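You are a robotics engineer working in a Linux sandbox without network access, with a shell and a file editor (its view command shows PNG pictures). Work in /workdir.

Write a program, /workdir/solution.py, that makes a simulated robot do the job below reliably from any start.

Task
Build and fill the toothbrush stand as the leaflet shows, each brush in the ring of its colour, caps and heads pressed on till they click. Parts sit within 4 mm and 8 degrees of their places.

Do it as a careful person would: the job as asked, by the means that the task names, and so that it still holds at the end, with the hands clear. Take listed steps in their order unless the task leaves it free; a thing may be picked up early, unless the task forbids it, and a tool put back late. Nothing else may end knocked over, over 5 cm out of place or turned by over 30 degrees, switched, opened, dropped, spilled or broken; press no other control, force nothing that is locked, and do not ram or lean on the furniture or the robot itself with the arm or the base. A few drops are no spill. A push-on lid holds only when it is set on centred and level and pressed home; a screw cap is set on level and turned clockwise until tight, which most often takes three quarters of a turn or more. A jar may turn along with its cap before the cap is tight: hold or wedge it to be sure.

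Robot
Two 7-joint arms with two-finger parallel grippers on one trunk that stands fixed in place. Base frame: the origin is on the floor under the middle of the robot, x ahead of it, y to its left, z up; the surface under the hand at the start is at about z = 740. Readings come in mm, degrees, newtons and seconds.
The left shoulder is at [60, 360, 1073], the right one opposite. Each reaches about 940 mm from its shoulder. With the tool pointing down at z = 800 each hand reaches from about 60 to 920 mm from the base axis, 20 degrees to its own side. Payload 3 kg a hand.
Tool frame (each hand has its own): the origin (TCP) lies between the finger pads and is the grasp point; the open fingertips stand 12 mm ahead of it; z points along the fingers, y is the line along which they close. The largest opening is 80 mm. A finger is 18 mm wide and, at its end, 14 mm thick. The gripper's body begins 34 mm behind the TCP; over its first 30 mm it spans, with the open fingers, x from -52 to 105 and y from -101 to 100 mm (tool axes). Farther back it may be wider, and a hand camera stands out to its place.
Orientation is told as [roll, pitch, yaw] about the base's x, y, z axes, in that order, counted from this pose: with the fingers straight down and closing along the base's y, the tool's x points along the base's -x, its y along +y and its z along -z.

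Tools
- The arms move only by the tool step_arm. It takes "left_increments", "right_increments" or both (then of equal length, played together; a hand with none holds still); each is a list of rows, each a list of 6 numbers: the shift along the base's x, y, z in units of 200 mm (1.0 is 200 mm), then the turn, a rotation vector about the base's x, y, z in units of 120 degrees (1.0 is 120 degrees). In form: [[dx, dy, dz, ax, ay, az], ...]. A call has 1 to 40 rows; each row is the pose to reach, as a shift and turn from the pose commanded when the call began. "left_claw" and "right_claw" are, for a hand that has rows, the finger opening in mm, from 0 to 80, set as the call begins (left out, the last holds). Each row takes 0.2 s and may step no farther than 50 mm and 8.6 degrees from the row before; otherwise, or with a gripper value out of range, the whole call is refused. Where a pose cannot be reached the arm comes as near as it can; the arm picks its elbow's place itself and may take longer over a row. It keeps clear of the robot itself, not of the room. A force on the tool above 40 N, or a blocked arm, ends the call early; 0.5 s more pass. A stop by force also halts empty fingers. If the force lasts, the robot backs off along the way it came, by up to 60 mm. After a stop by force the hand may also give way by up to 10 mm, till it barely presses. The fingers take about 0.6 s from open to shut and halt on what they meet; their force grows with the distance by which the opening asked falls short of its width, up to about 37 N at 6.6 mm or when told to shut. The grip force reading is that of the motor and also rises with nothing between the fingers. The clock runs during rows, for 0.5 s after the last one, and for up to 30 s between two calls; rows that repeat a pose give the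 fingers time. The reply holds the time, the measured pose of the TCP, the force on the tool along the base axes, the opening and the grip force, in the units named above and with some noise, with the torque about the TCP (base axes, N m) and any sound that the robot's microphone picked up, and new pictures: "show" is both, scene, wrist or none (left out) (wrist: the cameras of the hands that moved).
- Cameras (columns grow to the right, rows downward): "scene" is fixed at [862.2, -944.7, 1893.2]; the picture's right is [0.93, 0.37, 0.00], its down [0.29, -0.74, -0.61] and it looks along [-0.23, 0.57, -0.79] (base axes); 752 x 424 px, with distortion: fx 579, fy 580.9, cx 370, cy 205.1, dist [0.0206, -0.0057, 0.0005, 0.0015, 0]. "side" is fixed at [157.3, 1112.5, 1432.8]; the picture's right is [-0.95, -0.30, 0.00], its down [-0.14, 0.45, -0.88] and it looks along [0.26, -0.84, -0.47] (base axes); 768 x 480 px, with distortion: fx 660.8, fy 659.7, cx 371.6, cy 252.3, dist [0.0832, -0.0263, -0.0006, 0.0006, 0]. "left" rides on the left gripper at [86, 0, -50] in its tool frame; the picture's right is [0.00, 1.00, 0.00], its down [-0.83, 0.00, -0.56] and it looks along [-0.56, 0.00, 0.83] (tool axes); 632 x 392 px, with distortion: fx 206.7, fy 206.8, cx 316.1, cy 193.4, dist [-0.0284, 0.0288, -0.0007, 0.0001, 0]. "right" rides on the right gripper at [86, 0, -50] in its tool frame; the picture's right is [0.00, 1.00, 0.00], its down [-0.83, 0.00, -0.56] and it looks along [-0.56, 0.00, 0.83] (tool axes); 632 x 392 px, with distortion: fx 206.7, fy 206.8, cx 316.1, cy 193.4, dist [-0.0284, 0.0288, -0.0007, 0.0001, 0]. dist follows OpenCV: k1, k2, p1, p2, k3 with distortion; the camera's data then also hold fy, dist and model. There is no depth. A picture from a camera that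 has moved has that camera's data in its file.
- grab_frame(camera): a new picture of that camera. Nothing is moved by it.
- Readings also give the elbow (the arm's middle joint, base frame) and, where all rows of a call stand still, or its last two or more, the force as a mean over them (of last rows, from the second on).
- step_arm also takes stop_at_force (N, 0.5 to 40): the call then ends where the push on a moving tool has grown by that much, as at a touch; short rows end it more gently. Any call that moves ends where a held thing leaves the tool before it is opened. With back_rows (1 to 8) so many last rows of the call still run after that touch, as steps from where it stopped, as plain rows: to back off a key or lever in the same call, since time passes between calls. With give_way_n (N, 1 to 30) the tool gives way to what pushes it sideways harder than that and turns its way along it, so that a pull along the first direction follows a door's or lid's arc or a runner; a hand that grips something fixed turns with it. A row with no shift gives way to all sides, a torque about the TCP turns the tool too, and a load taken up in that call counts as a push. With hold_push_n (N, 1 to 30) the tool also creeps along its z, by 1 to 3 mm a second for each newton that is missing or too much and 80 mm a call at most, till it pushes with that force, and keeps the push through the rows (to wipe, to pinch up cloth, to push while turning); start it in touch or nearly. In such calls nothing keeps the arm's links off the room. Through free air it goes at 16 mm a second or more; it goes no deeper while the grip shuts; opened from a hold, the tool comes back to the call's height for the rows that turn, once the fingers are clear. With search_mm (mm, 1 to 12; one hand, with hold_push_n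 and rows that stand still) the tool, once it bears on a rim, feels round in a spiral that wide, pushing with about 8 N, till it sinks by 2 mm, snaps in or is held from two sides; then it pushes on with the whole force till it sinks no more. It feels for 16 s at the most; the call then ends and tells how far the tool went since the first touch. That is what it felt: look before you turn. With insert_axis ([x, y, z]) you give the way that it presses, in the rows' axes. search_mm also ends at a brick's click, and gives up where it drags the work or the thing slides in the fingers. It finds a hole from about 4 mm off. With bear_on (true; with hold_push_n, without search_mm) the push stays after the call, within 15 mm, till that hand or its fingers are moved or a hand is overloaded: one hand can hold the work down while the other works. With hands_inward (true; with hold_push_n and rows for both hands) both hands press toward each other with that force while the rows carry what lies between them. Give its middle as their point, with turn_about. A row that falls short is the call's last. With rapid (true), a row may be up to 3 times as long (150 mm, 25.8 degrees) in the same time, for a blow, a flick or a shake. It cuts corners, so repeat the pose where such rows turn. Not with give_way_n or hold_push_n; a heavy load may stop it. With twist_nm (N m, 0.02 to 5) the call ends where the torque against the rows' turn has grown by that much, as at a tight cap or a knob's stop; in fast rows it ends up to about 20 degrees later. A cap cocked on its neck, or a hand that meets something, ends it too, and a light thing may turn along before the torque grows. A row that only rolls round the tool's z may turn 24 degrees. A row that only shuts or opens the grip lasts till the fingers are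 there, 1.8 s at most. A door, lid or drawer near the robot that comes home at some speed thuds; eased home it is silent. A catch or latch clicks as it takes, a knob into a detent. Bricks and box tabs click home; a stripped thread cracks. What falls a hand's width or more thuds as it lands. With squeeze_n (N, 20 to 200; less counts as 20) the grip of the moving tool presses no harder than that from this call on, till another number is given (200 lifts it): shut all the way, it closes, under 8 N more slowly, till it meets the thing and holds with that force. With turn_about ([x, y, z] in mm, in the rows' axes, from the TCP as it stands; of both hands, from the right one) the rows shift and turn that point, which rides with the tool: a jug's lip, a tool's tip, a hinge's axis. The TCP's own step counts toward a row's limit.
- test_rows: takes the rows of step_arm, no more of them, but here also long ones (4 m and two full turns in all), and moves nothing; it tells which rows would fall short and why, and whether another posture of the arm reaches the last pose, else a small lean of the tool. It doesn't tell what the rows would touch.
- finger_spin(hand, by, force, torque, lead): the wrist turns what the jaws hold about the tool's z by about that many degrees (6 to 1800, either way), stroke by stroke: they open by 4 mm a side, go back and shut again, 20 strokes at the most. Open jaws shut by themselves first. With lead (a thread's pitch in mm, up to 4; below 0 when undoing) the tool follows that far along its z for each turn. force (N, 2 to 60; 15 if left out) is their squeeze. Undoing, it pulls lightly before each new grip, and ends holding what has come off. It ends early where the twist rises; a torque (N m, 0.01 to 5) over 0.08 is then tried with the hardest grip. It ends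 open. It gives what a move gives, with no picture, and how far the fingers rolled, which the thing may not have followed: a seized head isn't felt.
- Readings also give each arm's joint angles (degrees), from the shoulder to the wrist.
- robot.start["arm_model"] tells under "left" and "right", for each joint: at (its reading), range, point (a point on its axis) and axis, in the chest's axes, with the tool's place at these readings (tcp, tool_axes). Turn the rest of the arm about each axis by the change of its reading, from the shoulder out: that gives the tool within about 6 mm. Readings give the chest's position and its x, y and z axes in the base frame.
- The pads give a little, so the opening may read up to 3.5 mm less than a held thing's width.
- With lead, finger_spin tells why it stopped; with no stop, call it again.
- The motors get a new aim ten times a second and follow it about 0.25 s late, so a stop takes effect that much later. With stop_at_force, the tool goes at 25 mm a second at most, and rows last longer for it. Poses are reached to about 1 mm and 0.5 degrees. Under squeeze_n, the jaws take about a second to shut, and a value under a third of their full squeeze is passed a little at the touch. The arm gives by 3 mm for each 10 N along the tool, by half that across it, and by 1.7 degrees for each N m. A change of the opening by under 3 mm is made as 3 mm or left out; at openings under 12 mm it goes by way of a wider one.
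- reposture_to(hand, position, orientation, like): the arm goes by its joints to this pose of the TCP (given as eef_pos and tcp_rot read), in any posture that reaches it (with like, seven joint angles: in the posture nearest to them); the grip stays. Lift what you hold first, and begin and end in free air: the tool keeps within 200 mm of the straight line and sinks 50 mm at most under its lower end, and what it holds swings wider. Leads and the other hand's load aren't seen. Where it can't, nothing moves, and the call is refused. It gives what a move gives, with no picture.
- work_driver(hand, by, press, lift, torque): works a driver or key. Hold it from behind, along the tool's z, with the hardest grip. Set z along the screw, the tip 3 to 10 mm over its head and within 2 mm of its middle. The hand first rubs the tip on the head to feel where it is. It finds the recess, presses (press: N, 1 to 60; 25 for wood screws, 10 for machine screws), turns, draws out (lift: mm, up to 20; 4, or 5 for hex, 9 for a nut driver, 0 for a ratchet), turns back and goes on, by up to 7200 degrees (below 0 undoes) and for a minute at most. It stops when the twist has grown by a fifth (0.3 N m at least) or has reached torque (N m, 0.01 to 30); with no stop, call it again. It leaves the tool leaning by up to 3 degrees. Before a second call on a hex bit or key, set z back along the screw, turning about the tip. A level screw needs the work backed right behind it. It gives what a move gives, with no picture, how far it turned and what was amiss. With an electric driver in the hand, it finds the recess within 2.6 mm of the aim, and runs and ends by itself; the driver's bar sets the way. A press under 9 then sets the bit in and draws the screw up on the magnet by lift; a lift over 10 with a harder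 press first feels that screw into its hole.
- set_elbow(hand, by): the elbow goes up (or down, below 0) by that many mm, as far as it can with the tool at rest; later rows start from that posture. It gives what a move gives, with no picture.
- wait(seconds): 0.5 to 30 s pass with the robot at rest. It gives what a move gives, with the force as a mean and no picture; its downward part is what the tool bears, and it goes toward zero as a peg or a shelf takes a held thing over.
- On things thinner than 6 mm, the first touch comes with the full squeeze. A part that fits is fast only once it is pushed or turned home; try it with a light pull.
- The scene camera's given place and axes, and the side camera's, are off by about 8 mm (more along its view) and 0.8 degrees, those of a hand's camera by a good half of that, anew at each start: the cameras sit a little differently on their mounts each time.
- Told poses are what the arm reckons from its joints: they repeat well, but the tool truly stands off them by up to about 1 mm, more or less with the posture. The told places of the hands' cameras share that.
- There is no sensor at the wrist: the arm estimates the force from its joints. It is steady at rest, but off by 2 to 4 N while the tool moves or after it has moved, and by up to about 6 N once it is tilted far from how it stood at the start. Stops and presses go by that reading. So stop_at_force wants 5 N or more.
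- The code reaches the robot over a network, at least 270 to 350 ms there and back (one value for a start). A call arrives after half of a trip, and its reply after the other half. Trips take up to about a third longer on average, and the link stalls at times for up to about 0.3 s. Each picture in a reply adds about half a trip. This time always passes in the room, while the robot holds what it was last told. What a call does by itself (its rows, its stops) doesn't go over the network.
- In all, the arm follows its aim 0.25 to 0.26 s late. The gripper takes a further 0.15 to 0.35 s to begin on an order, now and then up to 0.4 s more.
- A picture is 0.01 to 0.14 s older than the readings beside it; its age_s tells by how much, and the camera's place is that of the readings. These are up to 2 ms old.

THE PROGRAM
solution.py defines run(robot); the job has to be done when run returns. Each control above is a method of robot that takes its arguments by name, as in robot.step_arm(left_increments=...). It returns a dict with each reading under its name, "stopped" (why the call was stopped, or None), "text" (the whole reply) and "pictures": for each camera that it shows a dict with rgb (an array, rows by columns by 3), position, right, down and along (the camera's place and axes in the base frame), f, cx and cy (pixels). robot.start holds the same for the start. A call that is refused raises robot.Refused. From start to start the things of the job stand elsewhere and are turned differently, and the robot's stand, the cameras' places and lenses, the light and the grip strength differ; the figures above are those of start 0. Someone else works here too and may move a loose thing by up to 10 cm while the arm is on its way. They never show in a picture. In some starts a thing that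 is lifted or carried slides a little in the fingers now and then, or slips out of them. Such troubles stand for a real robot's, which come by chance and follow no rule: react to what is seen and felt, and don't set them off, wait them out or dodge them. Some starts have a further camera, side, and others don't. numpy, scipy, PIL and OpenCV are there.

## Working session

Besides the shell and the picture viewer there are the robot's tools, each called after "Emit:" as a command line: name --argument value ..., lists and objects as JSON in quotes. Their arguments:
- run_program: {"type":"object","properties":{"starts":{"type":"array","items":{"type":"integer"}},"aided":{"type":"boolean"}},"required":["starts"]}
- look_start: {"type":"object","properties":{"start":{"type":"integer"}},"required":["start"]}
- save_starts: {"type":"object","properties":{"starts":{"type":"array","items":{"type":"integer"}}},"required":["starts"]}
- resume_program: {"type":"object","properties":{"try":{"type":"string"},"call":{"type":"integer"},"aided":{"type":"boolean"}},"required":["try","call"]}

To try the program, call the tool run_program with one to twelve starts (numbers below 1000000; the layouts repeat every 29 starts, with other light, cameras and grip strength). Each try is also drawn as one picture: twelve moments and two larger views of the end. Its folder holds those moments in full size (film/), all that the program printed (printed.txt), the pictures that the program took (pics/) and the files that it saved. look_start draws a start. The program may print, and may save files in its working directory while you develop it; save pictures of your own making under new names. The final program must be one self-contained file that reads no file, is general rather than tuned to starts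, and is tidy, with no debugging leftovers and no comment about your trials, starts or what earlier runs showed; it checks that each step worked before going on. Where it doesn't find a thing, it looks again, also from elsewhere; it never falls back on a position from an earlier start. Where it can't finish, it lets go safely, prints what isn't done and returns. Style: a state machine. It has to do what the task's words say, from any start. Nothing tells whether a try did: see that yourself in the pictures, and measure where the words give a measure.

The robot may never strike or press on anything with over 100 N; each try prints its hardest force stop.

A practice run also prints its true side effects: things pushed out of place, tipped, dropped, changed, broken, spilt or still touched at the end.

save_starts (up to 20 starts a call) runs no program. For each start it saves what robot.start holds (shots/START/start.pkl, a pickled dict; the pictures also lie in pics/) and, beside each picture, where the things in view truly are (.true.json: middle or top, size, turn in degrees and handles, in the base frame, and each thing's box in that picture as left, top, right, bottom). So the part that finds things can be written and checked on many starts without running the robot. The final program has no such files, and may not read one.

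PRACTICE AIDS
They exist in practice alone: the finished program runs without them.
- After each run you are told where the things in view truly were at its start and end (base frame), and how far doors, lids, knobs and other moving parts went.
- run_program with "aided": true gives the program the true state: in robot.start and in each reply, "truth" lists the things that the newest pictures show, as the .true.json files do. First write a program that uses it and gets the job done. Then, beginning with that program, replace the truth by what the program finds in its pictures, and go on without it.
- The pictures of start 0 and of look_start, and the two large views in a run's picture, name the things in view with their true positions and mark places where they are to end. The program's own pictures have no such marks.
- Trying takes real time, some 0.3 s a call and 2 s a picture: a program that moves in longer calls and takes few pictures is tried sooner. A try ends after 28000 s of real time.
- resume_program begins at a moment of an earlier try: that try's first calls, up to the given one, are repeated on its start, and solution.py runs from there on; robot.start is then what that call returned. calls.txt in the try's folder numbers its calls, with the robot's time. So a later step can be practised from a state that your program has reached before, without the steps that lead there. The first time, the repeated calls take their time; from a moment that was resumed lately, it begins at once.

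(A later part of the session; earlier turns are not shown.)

```bash
cd /workdir/w; ls; wc -l p/*; cat build.py; cat p/50_plan.py
```

```text
a.png
after.txt
b.png
ba0.py
ba1.py
before.txt
build.py
c.png
c8.pkl
d.png
det100.pkl
det101.pkl
det102.pkl
det103.pkl
det104.pkl
det105.pkl
det106.pkl
det107.pkl
det108.pkl
det109.pkl
det110.pkl
det111.pkl
dev.py
e1.py
e2.py
e3.py
e40.py
ed.py
endpics.py
exp_head.py
f.sh
fg.py
fg2.py
final_v1.py
geo.py
lay.py
lay2.py
m0.png
m100.pkl
m12.png
m18.png
m24.png
m6.png
mk.py
mont.py
o1.txt
o2.txt
ov0.py
p
p2.py
p3.py
p_old1
p_old2
p_old3
p_old4
p_old5
p_old6
p_old7
p_old8
p_old9
prof.py
prof1.pkl
prof2.pkl
pv.py
s1.py
s2.py
s3.py
s4.py
s5.py
s6.py
s7.py
s8.py
shapes.pkl
st.py
sv.py
t1.py
t10.py
t11.py
t12.py
t13.py
t14.py
t15.py
t16.py
t17.py
t18.py
t19.py
t2.py
t20.py
t21.py
t22.py
t23.py
t24.py
t25.py
t26.py
t27.py
t28.py
t29.py
t3.py
t30.py
t31.py
t32.py
t4.py
t40.py
t41.py
t42.py
t43.py
t44.py
t45.py
t46.py
t47.py
t48.py
t49.py
t5.py
t6.py
t7.py
t8.py
t9.py
tail.py
v1.py
x8.pkl
x_draw.py
x_drop.py
x_out.py
x_servo.py
x_shape.py
x_stop.py
   328 p/10_model.py
   292 p/20_vision.py
   285 p/30_search.py
   288 p/40_arm.py
   321 p/50_plan.py
   633 p/60_job.py
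  2147 total
import glob,sys
s=''.join(open(f).read() for f in sorted(glob.glob('/workdir/w/p/*.py')))
if 'final' not in sys.argv:
    r=[a for a in sys.argv[1:] if a.endswith('.pkl')]
    s+=open('/workdir/w/tail.py').read()+f'\nRESUME = {r[0] if r else None!r}\n'
    for a in sys.argv[1:]:
        if a.endswith('.py'): s+=open(a).read()
compile(s,'solution.py','exec'); open('/workdir/solution.py','w').write(s); print(len(s.splitlines()),'lines')


# ----------------------------------------------------------------------------- planning

Handling = collections.namedtuple('Handling', 'tip widths entry symmetry clicks holds lean')
Grip = collections.namedtuple('Grip', 'pose width cost')
End = collections.namedtuple('End', 'pose spin cost')
ANY_WAY = range(-180, 180, 10)
SIDEWAYS = [yaw for yaw in ANY_WAY if 40 <= abs(yaw) <= 140]
OFF_THE_BUTTON = [yaw for yaw in ANY_WAY if 50 <= yaw <= 130 or -140 <= yaw <= -40]
# tip: the fingertips' height on the part; widths: the part's width for each heading of the tool on it;
# entry: how far over its seat it first meets its counterpart; symmetry: turns that look alike;
# holds: where along it it is taken when it lies; lean: how slantwise it may be let go and still stand.
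HANDLING = {
    'board': Handling(40, {0: 44, 180: 44, 90: 10, -90: 10}, 10, (0, 180), False, (32, 45, 20), 3),
    'shelf': Handling(0, {0: 44, 180: 44}, 20, (0,), False, (), 0),
    'cap': Handling(3, dict.fromkeys(ANY_WAY, 20), 10, ANY_WAY, True, (7, 10), 27),
    'handle': Handling(86, dict.fromkeys(OFF_THE_BUTTON, 26), 68, (0,), False, (50, 65, 85, 35, 57, 42, 75, 25, 15), 3),
    'head': Handling(24, dict.fromkeys(SIDEWAYS, 12), 16, (0,), True, (12, 28, 38, 20, 46), 5),
    'timer': Handling(50, dict.fromkeys(ANY_WAY, 24), 10, ANY_WAY, False, (60, 8), 5),
    'dispenser': Handling(76, dict.fromkeys(ANY_WAY, 31), 10, ANY_WAY, False, (45, 65, 86, 25, 55, 35, 12), 5),
    'cup': Handling(50, dict.fromkeys(ANY_WAY, 47), 9, ANY_WAY, False, (40, 55, 20), 10)}
TILTS, SHELF_TILTS = range(-28, 50, 7), range(-14, 36, 7)
TOPPLED = 30
FAR_REACH, OUT_OF_REACH, DRAW, PUSH = 785, 950, 44, 50
STOPOVER_COST, MOST_COST = 6, 40


class Transfer:
    """One way to take a part somewhere: the arm, its grip and the end, which is either
    the part's seat, turned by spin, or (with no spin) a spot on the table."""

    def __init__(self, arm, part, grip, end, cost):
        self.arm, self.part, self.grip, self.end, self.cost = arm, part, grip, end, cost
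        self.opening = opening_for(part, grip.width)

    @property
    def to_seat(self):
        return self.end.spin is not None

    def holds_at(self, opening):
        """Whether fingers that have shut to this opening have the part. A fallen one may settle between them."""
        least = self.grip.width - 5 if self.part.pose.lean < TOPPLED else 4
        return least < opening < self.grip.width + 5


def opening_for(part, width):
    """How far the fingers open to go round a part: less for those that lie close to others, not at all to push."""
    return width and width + (12 if part.kind in ('handle', 'shelf') or part.pose.lean > TOPPLED else 20)


def finger_drop(axes):
    """How far the fingers' lowest corner lies under the TCP."""
    return (FINGER_TIP, FINGER_HALF_WIDTH) @ np.abs(axes[2, [2, 0]])


def standing_grips(part, rough=False):
    """The tool's possible poses on a part that stands. The shelf may be taken off its middle and,
    where a rough hold has to do, askew."""
    handling, grips = HANDLING[part.kind], []
    tip = max(handling.tip, TABLE + 2.8 - part.pose.p[2])
    tilts, skews, offsets = TILTS, (0,), (0,)
    if part.kind == 'shelf':
        tilts, offsets = SHELF_TILTS, (0, -30, 30, -75, 75)
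        skews = (0, -7, 7, -13, 13) if rough and part.pose.p[2] > TABLE + 10 else (0,)
    for (yaw, width), tilt, skew, offset in itertools.product(handling.widths.items(), tilts, skews, offsets):
        axes = stance(yaw, tilt, skew)
        cost = abs(tilt) / 7 + max(0, -tilt) / 20 + (8 + abs(skew) / 2 if skew else 0) + abs(offset) / 12
        if part.kind == 'board' and width < 44:
            cost += 5
        if part.kind in ('handle', 'head'):
            cost += abs(yaw - 90) / 200 if yaw > 0 else 1.2 if handling.clicks else 3
        grips.append(Grip(Pose((offset, 0, tip + finger_drop(axes)), axes), width, cost))
    return grips


def fallen_grips(part, hinge, scene):
    """The tool's best poses on a fallen part for each slant, with the fingers closing along hinge.
    The fingertips go nearly down to what bears the part, or else only just past its middle.
    Fingers that are not square to the part turn it square as they shut, or pinch it by its ends."""
    handling, grips, others = HANDLING[part.kind], [], [thing for thing in scene if thing is not part]
    x, y, askew = np.abs(hinge @ part.pose.R)
    width, holds = handling.widths[90] if x > y else max(handling.widths.values()), handling.holds
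    if askew > 0.4 and part.pose.lean < 180 - TOPPLED:
        span, square = part.skeleton[:, 2].max(), max(np.hypot(x, y), 0.01)
        width, holds = min((width + 2 * FINGER_HALF_WIDTH * askew) / square, span * askew + width * square), [span / 2]
    yaw, bottom = np.degrees(np.arctan2(-hinge[0], hinge[1])), part.points[:, 2].min()
    for flip, tilt in itertools.product((0, 180), range(-33, 50, 3)) if width < 68 else ():
        axes, found = stance(yaw + flip, tilt), []
        for (rank, height), shallow in itertools.product(enumerate(holds), (False, True)):
            point = part.pose.apply((0, 0, height))
            back = max(0, max(bottom + 2.8, shallow * (point[2] - 5)) + finger_drop(axes) - point[2]) / -axes[2, 2]
            tool, cost = Pose(point - back * axes[:, 2], axes), max(0, back - 10) + rank / 3 + 2 * shallow + 12 * askew
            total = cost + crowding(tool, opening_for(part, width), others)
            if total < MOST_COST and hand_gaps(tool, 80, [part])[0] > 0.5:
                found.append((total, Grip(part.pose.inverse() * tool, width, cost)))
        grips += [grip for _, grip in sorted(found, key=lambda entry: entry[0])[:3]]
    return grips


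def seat_ends(seat, kind):
    return [End(seat * Pose(R=turn('z', spin)), spin, 0) for spin in HANDLING[kind].symmetry]


def crowding(tool, opening, things):
    """A cost for how near the hand comes to other things."""
    body, fingers = hand_gaps(tool, opening, things)
    return np.inf if body < 3 or fingers < 1.5 else max(0, 16 - body) / 4 + max(0, 7 - fingers) / 2


def transfers(arms, part, grips, ends, scene):
    """The ways to take a part to one of the ends, the best first. An arm that holds it need not pick it up."""
    others, queue, known = [thing for thing in scene if thing is not part], [], {}

    def remembered(function, subject, tool, *more):
        key = (subject, *np.round(tool.p), *np.round(tool.R.ravel(), 2) + 0.0)
        if key not in known:
            known[key] = function(tool, *more)
        return known[key]

    for arm, grip in itertools.product(arms, grips):
        pick = part.pose * grip.pose
        cost = 0 if arm.part else grip.cost + arm.strain(pick) + max(0, -arm.side * pick.p[1]) / 300
        start = arm.posture(pick).heading
        for end in ends if cost < MOST_COST else ():
            place = end.pose * grip.pose
            if place.R[2, 2] < -np.cos(np.radians(MOST_SLANT)):
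                strain, swing = remembered(lambda tool: (arm.strain(tool), arm.posture(tool).heading), arm, place)
                total = cost + end.cost + strain + abs(swing - start) / 400 + abs(swing) / 900
                if total < MOST_COST:
                    queue.append((total, len(queue), False, Transfer(arm, part, grip, end, total)))
    heapq.heapify(queue)
    while queue:
        _, number, checked, way = heapq.heappop(queue)
        if checked:
            yield way
            continue
        for pose in [way.end.pose] if way.arm.part else [part.pose, way.end.pose]:
            if way.cost < MOST_COST:
                way.cost += remembered(crowding, way.opening, pose * way.grip.pose, way.opening, others)
        if way.cost < MOST_COST:
            heapq.heappush(queue, (way.cost, number, True, way))


def best(*streams, count):
    """The cheapest transfers out of several ordered streams."""
    return list(itertools.islice(heapq.merge(*streams, key=lambda way: way.cost), count))


def room_at(places, things, table):
    """How far the table is free round each place."""
    return np.min([table.room(places)] + [thing.distance(places + UP * z) for thing in things for z in (5, 50)], 0)


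def free_spots(part, arms, scene, table):
    """Places on bare table with room round them, the handiest first."""
    places = grid(*(np.arange(low, high, 30) for low, high in zip(table.low, table.high)), [TABLE])
    room = room_at(places, [thing for thing in scene if thing is not part], table)
    reach = np.array([length((places - arm.shoulder)[:, :2]) for arm in arms])
    cost = np.maximum(0, 120 - room) / 15 + np.maximum(0, reach.max(0) - 680) / 25 \
        + np.maximum(0, 380 - reach.min(0)) / 25 + length((places - part.pose.p)[:, :2]) / 250
    chosen = []
    for index in np.argsort(cost):
        if room[index] > 50 and len(chosen) < 12 and all(length(places[index] - other) > 70 for other in chosen):
            chosen.append(places[index])
    return chosen


def table_ends(part, places, scene, table, axes=np.eye(3), hover=7.0, cost=0.0):
    """Ends at these places on the table for a part with these axes, turned each way that leaves it room.
    They hover a little, as the fingers may touch down first."""
    ends, trial = [], copy.copy(part)
    for (rank, place), yaw in itertools.product(enumerate(places), range(-180, 180, 30)):
        trial.pose = Pose(place, turn('z', yaw) @ axes)
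        trial.pose = trial.pose.raised(TABLE + hover - trial.points[:, 2].min())
        if table.room(trial.points).min() > 10 and trial.clearance([t for t in scene if t is not part]) > 20:
            ends.append(End(trial.pose, None, cost + rank / 3))
    return ends


def stopovers(seat, arms, part, scene, table):
    """Ways to stand a part on the table so that it can be taken on to its seat from there."""
    found, others = [], [thing for thing in scene if thing is not part]
    is_round = len(HANDLING[part.kind].symmetry) > 2
    for place in free_spots(part, arms, scene, table):
        ends, parked = table_ends(part, [place], scene, table), copy.copy(part)
        for group in [ends] if is_round and ends else [[end] for end in ends]:
            parked.pose = upright(*place, group[0].pose.yaw)
            onwards = transfers(arms, parked, standing_grips(parked), seat_ends(seat, part.kind), others)
            for onward in best(onwards, count=1):
                for way in best(transfers(arms, part, standing_grips(part, True), group, scene), count=2):
                    way.cost += onward.cost + STOPOVER_COST
                    found.append(way)
        if len(found) >= 10:
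            break
    return found


def hinges(part):
    """The level axes round which a fallen part may be turned up."""
    if part.pose.lean > 180 - TOPPLED:
        return [turn('z', yaw) @ part.pose.R[:, 1] for yaw in range(0, 180, 30) if yaw in HANDLING[part.kind].widths]
    return [unit(np.cross(part.pose.R[:, 2], UP))]


def rightings(arms, part, scene, table):
    """Ways to stand a fallen part up on the table. One that is upside down is first laid on its side."""
    lean, slack, ways = part.pose.lean, HANDLING[part.kind].lean, []
    turns = [(angle - np.sign(angle) * share * slack, 3 * share) for share in (0, 0.6, 1)
             for angle in ((-90, 90) if lean > 180 - TOPPLED else (lean,))]
    places = [place for place in free_spots(part, arms, scene, table) if length(place - part.centre) > 60][:7]
    for hinge in hinges(part):
        grips = fallen_grips(part, hinge, scene)
        for angle, cost in turns:
            ends = table_ends(part, places, scene, table, from_vector(hinge * angle) @ part.pose.R, 0, cost)
            ways += best(transfers(arms, part, grips, ends, scene), count=25)
        if any(way.cost < 15 for way in ways):
            break
    return ways


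def relayings(arms, part, scene, table):
    """Ways to lay a fallen part elsewhere, if possible so that it can be stood up from there."""
    hinge, lean, parked = hinges(part)[0], part.pose.lean, copy.copy(part)
    axes = from_vector(hinge * (0 if lean > 180 - TOPPLED else lean - 90)) @ part.pose.R
    grips = [grip for yaw in (0, -30, 30, -55, 55, 90) for grip in fallen_grips(part, turn('z', yaw) @ hinge, scene)]
    others, fallback = [thing for thing in scene if thing is not part], []
    places = sorted(free_spots(part, arms, scene, table)[:8], key=lambda place: -room_at(place[None], others, table)[0])
    for end in table_ends(part, places[:3], scene, table, axes, 0)[::2] if grips else ():
        ways, parked.pose = best(transfers(arms, part, grips, [end], scene), count=6), end.pose
        if ways and rightings(arms, parked, others, table):
            return ways
        fallback += ways
    return fallback


def clearings(arms, part, scene, table):
    """Ways to stand aside the nearest loose part that can be taken, so that the hand can get at this one."""
    loose = [thing for thing in scene if thing.kind in HANDLING and thing.group[0].kind != 'base' and thing is not part]
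    for thing in sorted(loose, key=lambda thing: thing.clearance([part], 70)):
        if thing.clearance([part], 70) < 70:
            if thing.pose.lean < TOPPLED:
                ends = table_ends(thing, free_spots(thing, arms, scene, table)[:4], scene, table)
                ways = best(transfers(arms, thing, standing_grips(thing, True), ends, scene), count=20)
            else:
                ways = relayings(arms, thing, scene, table)
            if ways:
                return ways
    return []


def push_grips(part, way):
    """The tool's possible poses, with the fingers shut, just behind the middle of a part that is to go that way."""
    low, high, grips = part.points.min(0), part.points.max(0), []
    for yaw, tilt, share in itertools.product(range(0, 360, 30), (0, 20, -20, 40), (0, 0.4, 0.8)):
        axes = stance(yaw, tilt)
        place = (low + high) / 2 - FINGER_TIP * axes[:, 2]
        place[2] = low[2] + 3 + share * min(30, high[2] - low[2] - 6) + finger_drop(axes)
        tools = (Pose(place - back * way, axes) for back in range(16, 180, 4))
        for tool in itertools.islice((tool for tool in tools if min(hand_gaps(tool, 0, [part])) > 2.5), 1):
            grips.append(Grip(part.pose.inverse() * tool, 0, 2 * share + abs(tilt) / 20))
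    return grips


def pushes(arms, part, scene, table):
    """Ways to push a part that cannot be taken to where there is more room beside and above it."""
    def room(shift):
        moved.pose = part.pose.shifted(shift)
        return np.array([moved.clearance(others), min(thing.distance([moved.centre + 50 * UP])[0] for thing in others)])

    others, moved, ways = [thing for thing in scene if thing is not part], copy.copy(part), []
    present = room(0)
    for way in (turn('z', angle)[:, 0] for angle in range(0, 360, 20) if present[0] > -3):
        rooms = np.array([room(way * distance) for distance in np.linspace(5, PUSH, 6)])
        gain = (rooms[-1] - present).sum()
        if gain > 10 and rooms[:, 0].min() > min(0, present[0]) - 1.5 \
                and is_between(table.low + 50, table.high - 50, moved.centre):
            end = End(moved.pose, None, max(0, 75 - gain) / 5)
            ways += best(transfers(arms, part, push_grips(part, way), [end], scene), count=5)
    return ways


def drawings(arms, base, first_pose, scene):
    """Ways to draw the base in if its shelf would be out of reach: back to where it first stood, or a
    little nearer than that. It is best taken by the knob at its more remote end."""
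    def remoteness(pose, x=0):
        return min(length((arm.shoulder - pose.apply((x, 40, 0)))[:2]) for arm in arms)

    shift = (first_pose.p - base.pose.p) * (1, 1, 0) - (DRAW * (remoteness(first_pose) > FAR_REACH), 0, 0)
    if remoteness(base.pose) <= FAR_REACH or length(shift) < 18:
        return []
    moved, ends = copy.copy(base), []
    for angle in (0, -20, 20, -40, 40):
        moved.pose = base.pose.shifted(turn('z', angle) @ shift)
        if moved.clearance([thing for thing in scene if thing is not base]) > 8:
            ends.append(End(moved.pose, None, abs(angle) / 4))
    grips = [Grip(Pose((x, -36, 20.5 + finger_drop(stance(yaw, tilt))), stance(yaw, tilt)), 45,
                  abs(tilt) / 3 + 12 * (remoteness(base.pose, x) < remoteness(base.pose, -x)))
             for x, yaw, tilt in itertools.product((-96, 96), ANY_WAY, (0, -7, 7, 14))]
    return best(transfers(arms, base, grips, ends, scene), count=20)


def ways_to_seat(arms, parts, seat, scene, table):
    """Lots of transfers, the plainest first, that bring one of the parts to the seat or a step nearer to it."""
    def direct(hands, rough=False):
        return best(*(transfers(hands, part, standing_grips(part, rough), seat_ends(seat, part.kind), scene)
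                      for part in standing), count=30)

    def remedied(remedy, subjects):
        return [way for part in subjects for way in remedy(arms, part, scene, table)]

    standing = [part for part in parts if part.pose.lean < TOPPLED]
    fallen, ways = [part for part in parts if part not in standing], direct(arms)
    if ways and ways[0].cost <= 10:
        yield ways
    yield [way for arm in arms for way in direct([arm])] + remedied(functools.partial(stopovers, seat), standing)
    yield remedied(rightings, fallen)
    yield remedied(relayings, fallen)
    yield remedied(clearings, parts)
    yield direct(arms, rough=True)
    yield remedied(pushes, parts)
```

```bash
cd /workdir/w; cat p/60_job.py
```

```text
# ---------------------------------------------------------------------------------- job

Step = collections.namedtuple('Step', 'kind colour place')
# The leaflet's steps in their order, each with the place of the part's foot on the base.
STEPS = ([Step('board', 'white', (x, 40, 8)) for x in (-122, 122)] + [Step('shelf', 'white', (0, 40, 66))]
         + [Step('cap', 'white', (x, 40, 76)) for x in (-122, 122)]
         + [Step(kind, colour, (x, 40, z)) for kind, z in (('handle', 8), ('head', 120)) for colour, x in RINGS.items()]
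         + [Step('timer', 'white', (28, -36, 8)), Step('dispenser', 'white', (-28, -36, 8))]
         + [Step('cup', 'white', (x, -36, 18)) for x in (-96, 96)])
# Rounds of places to look over the table from: x, y, heading and tilt for the left hand.
OUTLOOKS = (((470, 480, 0, 20), (560, 340, 60, 15), (620, 330, 0, 5), (560, 220, -70, 15), (400, 130, 0, 20)),
            ((420, 560, -40, 15), (660, 480, -30, 0), (640, 100, 20, 0), (380, 60, 50, 20)))
OUTLOOK_HEIGHT = 1090
# Beliefs from which a thing counts as found, and as worth a nearer look.
SURE, LEAD = 0.45, 0.25
MOST_TRIES, MOST_MISSES, MOST_DRAWS = 20, 4, 4


class GiveUp(Exception):
    """The present step cannot be done."""


class Job:
    """The state machine: each state is a method that gives the next state."""

    def __init__(self, robot):
        self.robot = robot
        self.arms = [Arm(robot, name) for name in ('left', 'right')]
        self.unseen = expected_groups()
        self.base = self.unseen[0][0]
        self.scene, self.walls, self.table, self.views = [], [], None, []
        self.placed, self.clicked, self.lost, self.doubted, self.setbacks = {}, set(), [], [], []
        self.arm, self.step, self.way, self.part, self.trails = self.arms[0], None, None, None, {}
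        self.rounds = self.tries = self.misses = self.slides = self.inspections = 0
        self.first_pose, self.draws, self.giving_up = None, MOST_DRAWS, False

    def run(self):
        state = self.survey
        while state:
            try:
                state = state()
            except Slipped:
                state = self.slipped
            except (Blocked, self.robot.Refused):
                state = self.back_off
            except GiveUp:
                state = self.give_up

    # ------------------------------------------------------------------- moving

    @property
    def obstacles(self):
        return self.scene + self.walls

    def count_try(self):
        self.tries += 1
        if self.tries > MOST_TRIES:
            raise GiveUp

    def go(self, goal, look=False, claw=None):
        return self.arm.move(*self.arm.route(goal, self.obstacles, claw), look=look, claw=claw)

    def park(self):
        self.go(self.arm.home)
        self.arm.untwist()

    def use(self, arm):
        """Changes to that arm, after taking the other out of its way."""
        if arm is not self.arm:
            self.park()
            self.arm = arm

    # ------------------------------------------------------------------ looking

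    def look_over_table(self):
        """Views of the whole table, from both hands."""
        views, outlooks = [], OUTLOOKS[self.rounds % len(OUTLOOKS)]
        self.rounds += 1
        for arm in self.arms:
            arm.move(arm.pose.raised(max(0, OUTLOOK_HEIGHT - arm.pose.p[2])), claw=None if arm.part else 80)
        self.arms[1].move(self.arms[1].home)
        for arm in self.arms:
            for x, y, yaw, tilt in outlooks:
                arm.raise_elbow()
                outlook = Pose((x, arm.side * y, OUTLOOK_HEIGHT), stance(arm.side * yaw, tilt))
                with contextlib.suppress(Blocked):
                    views.append(arm.move(outlook, look=True))
            arm.move(arm.home)
            arm.untwist()
        return views

    def look_round(self, point, distance, tilts):
        """Views of a point from headings well apart, with about these tilts of the tool."""
        arm, views = self.arm, []
        for tilt in tilts:
            arm.raise_elbow()
            tools = [tool for tool in arm.viewpoints(point, distance, tilt, self.obstacles)
                     if all(abs(wrap(heading(tool) - heading(view.tool))) > 65 for view in views)]
            for tool in tools[:8]:
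                if arm.can_follow(arm.route(tool, self.obstacles, 80)):
                    views.append(self.go(tool, look=True, claw=None if arm.part else 80))
                    break
        return views

    def look_at(self, thing, distance, tilts):
        """Views of a thing from the hand that is better placed for it."""
        if not self.arm.part:
            self.use(min(self.arms, key=lambda arm: length(thing.centre - arm.shoulder) - 80 * (arm is self.arm)))
        return self.look_round(thing.centre, distance, tilts)

    def calibrate(self, groups):
        wholes = [as_one(group) for group in groups]
        adjust(self.views, dict.fromkeys(wholes, STANDING), wholes, (7, 5, 4, 3, 2, 1.5), calibrate=True)
        for group, whole in zip(groups, wholes):
            group[0].carry_to(whole.pose)

    def track(self, views, thing, freedom=None, reaches=(5, 3, 2, 1.5)):
        """Refits a thing that should be near its known pose, and tells whether it may be there."""
        start = thing.pose
        if freedom is None:
            freedom = ASKEW if thing.height is None else CLOSE_UP
            thing.level()
        adjust(views, {thing: freedom}, self.scene, reaches)
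        share, count = quality(views, thing, self.scene)
        seen = share >= 0.4 or share >= 0.25 and coverage(views, thing, self.scene) > 0.8
        if not seen or count < 12:
            thing.pose = start
        return seen or count < 12

    def track_stand(self):
        """Refits the base and what the present part goes on to. Tells whether the base is still there."""
        for anchor in (thing for thing in self.base.group if thing.kind in ('base', 'shelf')):
            start = anchor.pose
            if quality(self.views, anchor, self.scene)[1] < 80:
                continue
            if self.track(self.views, anchor, STAND) or self.track(self.views, anchor, STANDING, (20, 12, 8, 5, 3, 2)):
                pose, anchor.pose = anchor.pose, start
                for thing in self.base.group:
                    if thing is anchor or thing.height > anchor.height:
                        thing.pose = pose * start.inverse() * thing.pose
            elif anchor is self.base:
                self.lost.append(anchor)
                return False
        for guide in self.guides():
            if guide.kind != 'shelf' and quality(self.views, guide, self.scene)[1] > 20:
                self.track(self.views, guide, GUIDED)
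        return True

    def notice_moves(self):
        """Counts as lost, once each, the loose parts that the last view should show and does not."""
        for thing in self.scene:
            if thing.kind in HANDLING and len(thing.group) == 1 and thing not in (self.part, *self.lost, *self.doubted):
                if is_gone(self.views[-1], thing, self.scene):
                    self.lost.append(thing)
                    self.doubted.append(thing)

    def admit(self, group):
        """Takes a group of things that has been seen for the first time into the scene."""
        self.unseen.remove(group)
        self.scene += [thing for thing in group if thing not in self.scene]
        for kind in ('handle', 'head') if group[0].kind == 'rack' else ():
            assign_colours(self.views, [thing for thing in group if thing.kind == kind], self.scene)

    def seek(self, reach, least):
        """Looks in the views for the first lost thing, that far round its last place. Gives the belief
        in what it finds, and moves the thing there if that is at least so high."""
        thing = self.lost[0]
        group, is_part = thing.group, thing.kind in HANDLING
        if len(group) > 1 and group is not self.base.group or not is_part:
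            share, pose = search_group(self.views, group, self.scene, *self.table.window(group[0].centre, reach))
            if share > (SURE if is_part else least):
                group[0].carry_to(pose)
            if not is_part or belief(self.views, thing, self.scene) > 0.6:
                return share
        hints = [thing.pose, thing.origin] if thing.origin else [thing.pose]
        if thing in self.spare_parts():
            hints += [self.seat().raised(height) for height in (0, 5, HANDLING[thing.kind].entry)]
        low, high = np.minimum(self.table.window(thing.centre, reach), (OUT_OF_REACH, np.inf))
        share, pose = locate(self.views, thing, self.scene, low, high, hints)
        if share > least:
            thing.join([])
            thing.pose, thing.height = pose, None
        return share

    # -------------------------------------------------------- the present step

    def spare_parts(self):
        """The parts that the present step could use."""
        return [thing for thing in self.scene if self.step and (thing.kind, thing.colour) == self.step[:2]
                and thing not in self.placed.values()]

    def guides(self):
        """The placed parts that the present part goes on to."""
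        kind, _, (x, _, _) = self.step
        return [part for step, part in self.placed.items() if step.kind == RESTS_ON.get(kind)
                and ('shelf' in (kind, step.kind) or step.place[0] == x)]

    def seat(self):
        """The pose in which the present step's part is to end."""
        seat, guides = self.base.pose * Pose(self.step.place), self.guides()
        if not guides:
            return seat
        if self.step.kind == 'handle':
            points = guides[0].pose.apply([(self.step.place[0], 0, 10)])
        else:
            points = np.array([guide.pose.apply((0, 0, guide.solids[-1 if guide.kind == 'board' else -2].z1))
                               for guide in guides])
        yaw = seat.yaw
        if len(points) == 2:
            yaw += wrap(np.degrees(np.arctan2(*(points[1] - points[0])[1::-1])) - yaw, 180)
        rise = np.mean([guide.pose.p[2] - guide.height for guide in guides])
        return upright(*points.mean(0)[:2], TABLE + self.step.place[2] + rise, yaw)

    def in_seat(self, part, height=0.0):
        """Whether a part stands in the present step's seat, or no more than height over it."""
        error, symmetry = self.seat().inverse() * part.pose, HANDLING[part.kind].symmetry
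        turned = 0 if symmetry is ANY_WAY else min(abs(wrap(error.yaw - spin)) for spin in symmetry)
        return length(error.p - np.clip(error.p[2], 0, height) * UP) < 3.2 and error.lean < 6 and turned < 5

    def target(self):
        end = self.way.end
        return self.seat() * Pose(R=turn('z', end.spin)) if self.way.to_seat else end.pose

    @property
    def entry(self):
        return HANDLING[self.part.kind].entry if self.way.to_seat else 0

    @property
    def clicks(self):
        return HANDLING[self.part.kind].clicks and self.way.to_seat

    def tool_for(self, height):
        """The tool's pose that has the held part at this height over its target."""
        return self.target().raised(height) * self.arm.in_hand.inverse()

    def height(self):
        return self.part.pose.p[2] - self.target().p[2]

    def headroom(self, tool):
        """How far the tool has to rise for the fingers to be over the part."""
        return self.part.points[:, 2].max() - tool.p[2] + finger_drop(tool.R) + 2

    # ------------------------------------------------- states: finding the things

    def survey(self):
        self.views += self.look_over_table()
        return self.identify

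    def identify(self):
        """Finds the things in the survey's views: first large ones, which calibrate the cameras."""
        self.table = Table(self.views)
        low, high = self.table.window()
        self.walls = [Thing('wall', upright(self.table.high[0] + 60, 0, TABLE), solids=[box(0, 700, 50, 900, 'grey')])]
        if self.base not in self.scene:
            for group in self.unseen[:3]:
                group[0].carry_to(search_group(self.views, group, self.scene, low, high)[1])
            self.calibrate(self.unseen[:3])
        for group in list(self.unseen):
            share, pose = search_group(self.views, group, self.scene, low, high)
            group[0].carry_to(pose)
            if share > SURE:
                self.admit(group)
        self.table = Table(self.views, self.scene)
        if self.unseen and self.rounds < len(OUTLOOKS):
            return self.survey
        if self.base not in self.scene:
            raise GiveUp
        return self.refine

    def refine(self):
        """Calibrates both cameras on near views of the base."""
        for arm in self.arms[::-1]:
            self.use(arm)
            self.views += self.look_round(self.base.pose.p, 230, (20, 20, 20, 20))
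        self.calibrate([thing.group for thing in self.scene if thing is thing.group[0] and thing.kind != 'leaflet'])
        self.first_pose = self.base.pose
        self.lost = [group[0] for group in self.unseen if group[0].kind != 'leaflet']
        self.scene += [member for thing in self.lost for member in thing.group]
        return self.next_step

    def draw_near(self):
        """Slides the base nearer if it lies at the very end of the arms' reach."""
        for way in drawings(self.arms, self.base, self.first_pose, self.obstacles):
            arm, tool = way.arm, self.base.pose * way.grip.pose
            self.use(arm)
            if arm.can_follow(arm.route(tool.raised(50), self.obstacles) + [tool, way.end.pose * way.grip.pose]):
                self.draws -= 1
                self.lost.insert(0, self.base)
                if self.track([self.go(tool.raised(50), True, way.opening)], self.base, STAND):
                    arm.feel(self.base.pose * way.grip.pose, 10, 3.0)
                    if not arm.stopped:
                        arm.grip(0)
                        if way.holds_at(arm.opening):
                            arm.feel(arm.pose.shifted((way.end.pose.p - self.base.pose.p) * (1, 1, 0)), 20, 2.5)
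                        arm.grip(way.opening)
                    arm.move(arm.pose.raised(60))
                return self.next_step
        self.draws = 0
        return self.next_step

    def find(self):
        """Looks for a lost thing round the place where it was last thought to be."""
        thing = self.lost[0]
        self.count_try()
        self.views = self.look_at(thing, 320, (20, 5, 20))
        if thing.kind in HANDLING:
            self.trails.setdefault(thing, thing.pose)
            return self.examine if self.seek(230, LEAD) > LEAD else self.scan
        if self.seek(160, SURE) <= SURE:
            return self.scan
        if self.lost.pop(0).group in self.unseen:
            self.admit(thing.group)
        return self.next_step

    def scan(self):
        """Looks for a lost thing on the whole table."""
        self.views = self.look_over_table()
        self.seek(2000, 0.1)
        return self.find

    def examine(self):
        """Looks closely at a part from all round, to see how it stands or lies."""
        part = self.lost[0]
        self.views = self.look_at(part, 200, (5, -12, 20, -12))
        share = self.seek(50 + part.radius, LEAD)
        if share > LEAD and part.height is None:
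            orient(self.views, part, self.scene)
            share = belief(self.views, part, self.scene)
        if share <= SURE:
            if self.tries % 3 == 2:
                return self.scan
            part.pose = self.trails.get(part, part.pose) if self.tries % 3 == 0 else part.pose
            return self.find
        self.trails.pop(self.lost.pop(0), None)
        return self.next_step

    # ------------------------------------------------------ states: doing a step

    def next_step(self):
        """Ticks off a part that is in its seat and goes on with what is most urgent."""
        if self.giving_up:
            return self.finish
        if self.lost:
            return self.find
        if self.arm.part:
            return self.carry
        if self.draws:
            return self.draw_near
        for part in self.spare_parts():
            if part in self.clicked or (self.in_seat(part) and not HANDLING[part.kind].clicks):
                part.join(self.base.group)
                part.height, self.placed[self.step] = TABLE + self.step.place[2], part
                break
        step = next((step for step in STEPS if step not in self.placed), None)
        if step is None:
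            return self.inspect if self.inspections < 2 else self.finish
        if step != self.step:
            self.step, self.tries, self.setbacks = step, 0, []
        return self.plan

    def plan(self):
        """Picks the part, the arm and the grip for the present step."""
        self.count_try()
        self.arm.raise_elbow()
        if self.arm.is_twisted:
            self.park()
        for thing in self.base.group:
            thing.level()

        def cost(way):
            yaw = heading(way.part.pose * way.grip.pose)
            return way.cost + 8 * sum(arm is way.arm and abs(wrap(yaw - tried)) < 25 for arm, tried in self.setbacks)

        spare = self.spare_parts()
        parts = [part for part in spare if self.in_seat(part, HANDLING[part.kind].entry)] or spare
        lots = ways_to_seat(self.arms, parts, self.seat(), self.obstacles, self.table)
        for way in (way for lot in lots for way in sorted(lot, key=cost)):
            pick, place = way.part.pose * way.grip.pose, way.end.pose * way.grip.pose
            self.use(way.arm)
            over = [tool.raised(max(pick.p[2], place.p[2]) + 100 - tool.p[2]) for tool in (pick, place)]
            if self.arm.can_follow(self.arm.route(over[0], self.obstacles) + [pick] + over + [place]):
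                self.way, self.part = way, way.part
                return self.approach
        if length(self.arm.pose.p - self.arm.home.p) < 20:
            raise GiveUp
        self.park()
        return self.plan

    def approach(self):
        """Comes down over the part, measuring it on the way."""
        part, self.views = self.part, []
        for gap in (60, 8):
            tool = part.pose * self.way.grip.pose
            goal = tool.raised(self.headroom(tool) + gap)
            self.views.append(self.arm.move(goal, look=True) if self.views else self.go(goal, True, self.way.opening))
            if not self.track(self.views, part):
                self.lost.append(part)
            self.notice_moves()
            if self.lost:
                return self.next_step
        return self.grasp if self.way.opening else self.push

    def push(self):
        """Lowers the shut fingers beside the part and pushes it along."""
        arm, way = self.arm, self.way
        self.setbacks.append((arm, heading(arm.pose)))
        self.lost.append(self.part)
        arm.feel(self.part.pose * way.grip.pose, 10, 3.0)
        if not arm.stopped:
            arm.feel(way.end.pose * way.grip.pose, 12, 2.0)
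        arm.move(arm.pose.raised(60), step=15)
        return self.next_step

    def grasp(self):
        """Lowers the fingers round the part, shuts them and measures how it sits between them."""
        arm, part, over = self.arm, self.part, self.arm.pose
        tool = part.pose * self.way.grip.pose
        arm.move(Pose((*tool.p[:2], over.p[2] - 4), tool.R))
        arm.feel(tool, 10, 3.5)
        if not arm.stopped:
            self.views.append(arm.look())
            if self.track(self.views[-1:], part) and self.track(self.views, part):
                view = arm.grip(0, look=True)
                if self.way.holds_at(arm.opening):
                    adjust([view], {part: (0.1, 2, 0.03, 0.3, 0.05, 1)}, self.scene, frame=arm.pose)
                    self.scene.remove(part)
                    part.join([])
                    arm.hold(part)
                    self.misses = self.slides = 0
                    return self.lower if self.clicks and self.in_seat(part, self.entry - 3) else self.carry
                arm.grip(self.way.opening)
        self.setbacks.append((arm, heading(tool)))
        self.lost.append(part)
        arm.move(Pose((*arm.pose.p[:2], over.p[2] + 40), over.R))
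        return self.next_step

    def carry(self):
        if self.way.to_seat and crowding(self.tool_for(0), self.way.opening, self.obstacles) == np.inf:
            return self.set_down
        self.views = [self.go(self.tool_for(self.entry + 40), look=True)]
        if self.way.to_seat:
            return self.align
        self.arm.move(self.tool_for(14))
        return self.lower

    def align(self):
        """Brings the part down towards its counterpart, measuring both on the way."""
        arm = self.arm
        for gap in (24, 9):
            if not self.track_stand():
                return self.next_step
            self.views.append(arm.move(self.tool_for(self.entry + gap), look=True))
            pose = self.slides < 3 and shifted_in_hand(self.views[-2:], self.scene, self.misses > 0)
            if pose and self.part.kind == 'cap':
                if self.tries < 6:
                    return self.set_down
            elif pose:
                self.part.pose, arm.in_hand = pose, arm.pose.inverse() * pose
                self.slides += 1
                return self.carry
        return self.insert if self.track_stand() else self.next_step

    def insert(self):
        """Brings the part to rest just over the way in, as often as it takes to be exact."""
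        arm, goal, error = self.arm, self.tool_for(self.entry + 2), np.zeros(3)
        for allowed in (0.35, 0.4, 0.45, 0.55, 0.7):
            aim = goal.shifted(error / 2)
            poses = [aim.shifted((2.5, 2.5, 5))] + [aim.raised(height) for height in (4, 3, 2, 1, 0)]
            arm.call(poses, stop_at_force=12)
            if arm.stopped or arm.pose.p[2] > aim.p[2] + 2:
                return self.missed
            error = (self.part.pose.p - self.target().p) * (1, 1, 0)
            if length(error) < allowed:
                break
        return self.lower

    def lower(self):
        """Lowers the part till it bears on something, and a little harder if it sticks on its way in."""
        arm = self.arm
        arm.feel(arm.pose.raised(-self.height() - (7 if self.way.to_seat else 13)), 8, 1.2 if self.entry < 30 else 2.0)
        if not self.way.to_seat:
            return self.release
        if self.clicks:
            return self.press if self.height() < self.entry - 2.5 else self.missed
        if 2.5 < self.height() < self.entry - 0.8:
            arm.feel(arm.pose.raised(-self.height() - 9), 15, 1.2)
        return self.release if self.height() < min(self.entry, 10) - 3.5 else self.missed

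    def missed(self):
        """The part stands on a rim: by turns it is measured anew and feels for the way in."""
        arm, height = self.arm, self.height()
        self.misses, self.slides = self.misses + 1, 0
        if self.misses > MOST_MISSES:
            return self.set_down
        if self.misses % 2 == 0:
            arm.call([arm.pose] * 3, hold_push_n=10, search_mm=3, insert_axis=[0, 0, -1])
            if self.height() < height - 1.8:
                return self.lower
        self.views = [arm.move(arm.pose.raised(self.entry + 40 - self.height()), look=True, step=15)]
        return self.align

    def press(self):
        """Presses a cap or a head on till it clicks."""
        for force, depth in ((26, 14), (34, 24)):
            if not self.arm.heard_click:
                self.arm.feel(self.arm.pose.raised(-max(0, self.height()) - depth), force, 1.0)
        astray = self.part.kind == 'head' and not self.arm.heard_click and abs(self.height()) > 3
        return self.missed if astray else self.release

    def push_home(self):
        """Presses with shut fingertips on a cap that sits on its pin but has not clicked."""
        arm, top = self.arm, self.part.pose.apply((0, 0, self.part.skeleton[:, 2].max()))
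        axes = arm.pose.R
        tool = Pose(top - axes @ (FINGER_HALF_WIDTH * np.clip(-12 * axes[2, 0], -1, 1), 0, FINGER_TIP), axes)
        arm.grip(0)
        arm.move(tool.raised(20), tool.raised(6), step=15)
        arm.feel(tool.raised(-22), 32, 1.0)
        if arm.heard_click or length(arm.pose.p - tool.p) < 4:
            self.clicked.add(self.part)
        arm.move(tool.raised(50), step=15)
        return self.next_step

    def set_down(self):
        """Chooses a bare place for the held part, so that it can be taken anew."""
        arm, part = self.arm, self.part
        self.count_try()
        arm.move(arm.pose.raised(np.clip(self.entry + 40 - self.height(), 0, 120)), step=15)
        grip = Grip(arm.in_hand.inverse(), self.way.grip.width, 0)
        ends = table_ends(part, free_spots(part, [arm], self.obstacles, self.table), self.obstacles, self.table)
        for way in best(transfers([arm], part, [grip], ends, self.obstacles), count=40):
            if arm.can_follow(arm.route(way.end.pose * grip.pose, self.obstacles)):
                self.way = way
                return self.carry
        raise GiveUp

    def release(self):
        arm, part, target = self.arm, self.part, self.target()
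        if self.clicks and arm.heard_click:
            self.clicked.add(part)
        arm.grip(self.way.opening)
        part.pose, part.height = target, None
        self.scene.append(part)
        return self.verify

    def verify(self):
        """Draws the hand off the part and checks where the part has stayed."""
        arm, part = self.arm, self.part
        over = arm.pose.raised(self.headroom(arm.pose))
        self.views = [arm.move(over.raised(gap), look=True, step=15) for gap in (6, 50)]
        self.notice_moves()
        if not self.way.to_seat:
            part.pose = part.pose.raised(TABLE - part.points[:, 2].min())
            if part.origin.lean < TOPPLED and self.track(self.views, part, STANDING) \
                    and belief(self.views, part, self.scene) > SURE:
                part.height = TABLE
                return self.next_step
            self.lost.insert(0, part)
            return self.finish if self.giving_up else self.examine
        self.track_stand()
        part.pose = self.target()
        if part not in self.clicked:
            if not self.track(self.views, part, LET_GO):
                self.lost.append(part)
            elif part.kind == 'cap' and self.in_seat(part, 4):
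                return self.push_home
        return self.next_step

    def inspect(self):
        """Looks round the finished stand and takes up again any step whose part has left it."""
        self.inspections += 1
        self.views = self.look_at(self.base, 330, (5, -12, 5))
        if self.track_stand():
            for step, part in list(self.placed.items()):
                if part not in self.clicked and quality(self.views, part, self.scene)[1] > 40 \
                        and coverage(self.views, part, self.scene) < 0.2:
                    del self.placed[step]
                    self.step, self.tries = step, 0
                    self.lost.append(part)
        return self.next_step if self.lost else self.finish

    # ----------------------------------------------------------- states: trouble

    def slipped(self):
        """The part has fallen out of the fingers."""
        part = self.part
        part.pose, part.height = upright(*part.centre[:2], TABLE, part.pose.yaw), None
        self.scene.append(part)
        self.lost.insert(0, part)
        self.arm.move(self.arm.pose.raised(60), claw=self.way.opening)
        self.robot.wait(seconds=3)
        return self.next_step

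    def back_off(self):
        """The arm was held up: it gets out of there and tries again."""
        arm = self.arm
        if arm.part and self.clicks and arm.heard_click:
            return self.release
        self.setbacks.append((arm, heading(arm.pose)))
        with contextlib.suppress(Blocked, self.robot.Refused):
            arm.move(arm.way_out(self.obstacles))
            arm.raise_elbow()
        self.count_try()
        if not self.first_pose:
            return self.refine if self.base in self.scene else self.survey
        return self.set_down if arm.part else self.next_step

    def give_up(self):
        """Sets down what the hand holds, or failing that lowers it on to whatever is under it."""
        arm, first = self.arm, not self.giving_up
        self.giving_up, self.tries = True, 0
        if arm.part and first:
            return self.set_down
        if arm.part:
            with contextlib.suppress(Slipped, Blocked, self.robot.Refused):
                arm.feel(arm.pose.raised(TABLE - 5 - arm.part.points[:, 2].min()), 8, 4.0)
                arm.grip(self.way.opening)
                arm.move(arm.pose.raised(120))
        return self.finish

    def finish(self):
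        """Takes the hand away and tells what is not done."""
        try:
            self.go(self.arm.home)
        except (Slipped, Blocked, self.robot.Refused):
            print('A hand could not be taken back to its place.')
        missing = [str(Thing(step.kind, Pose(), step.colour)) for step in STEPS if step not in self.placed]
        print(f'Not done: {", ".join(missing)}.' if missing else 'The stand is built and filled.')


def run(robot):
    Job(robot).run()
```

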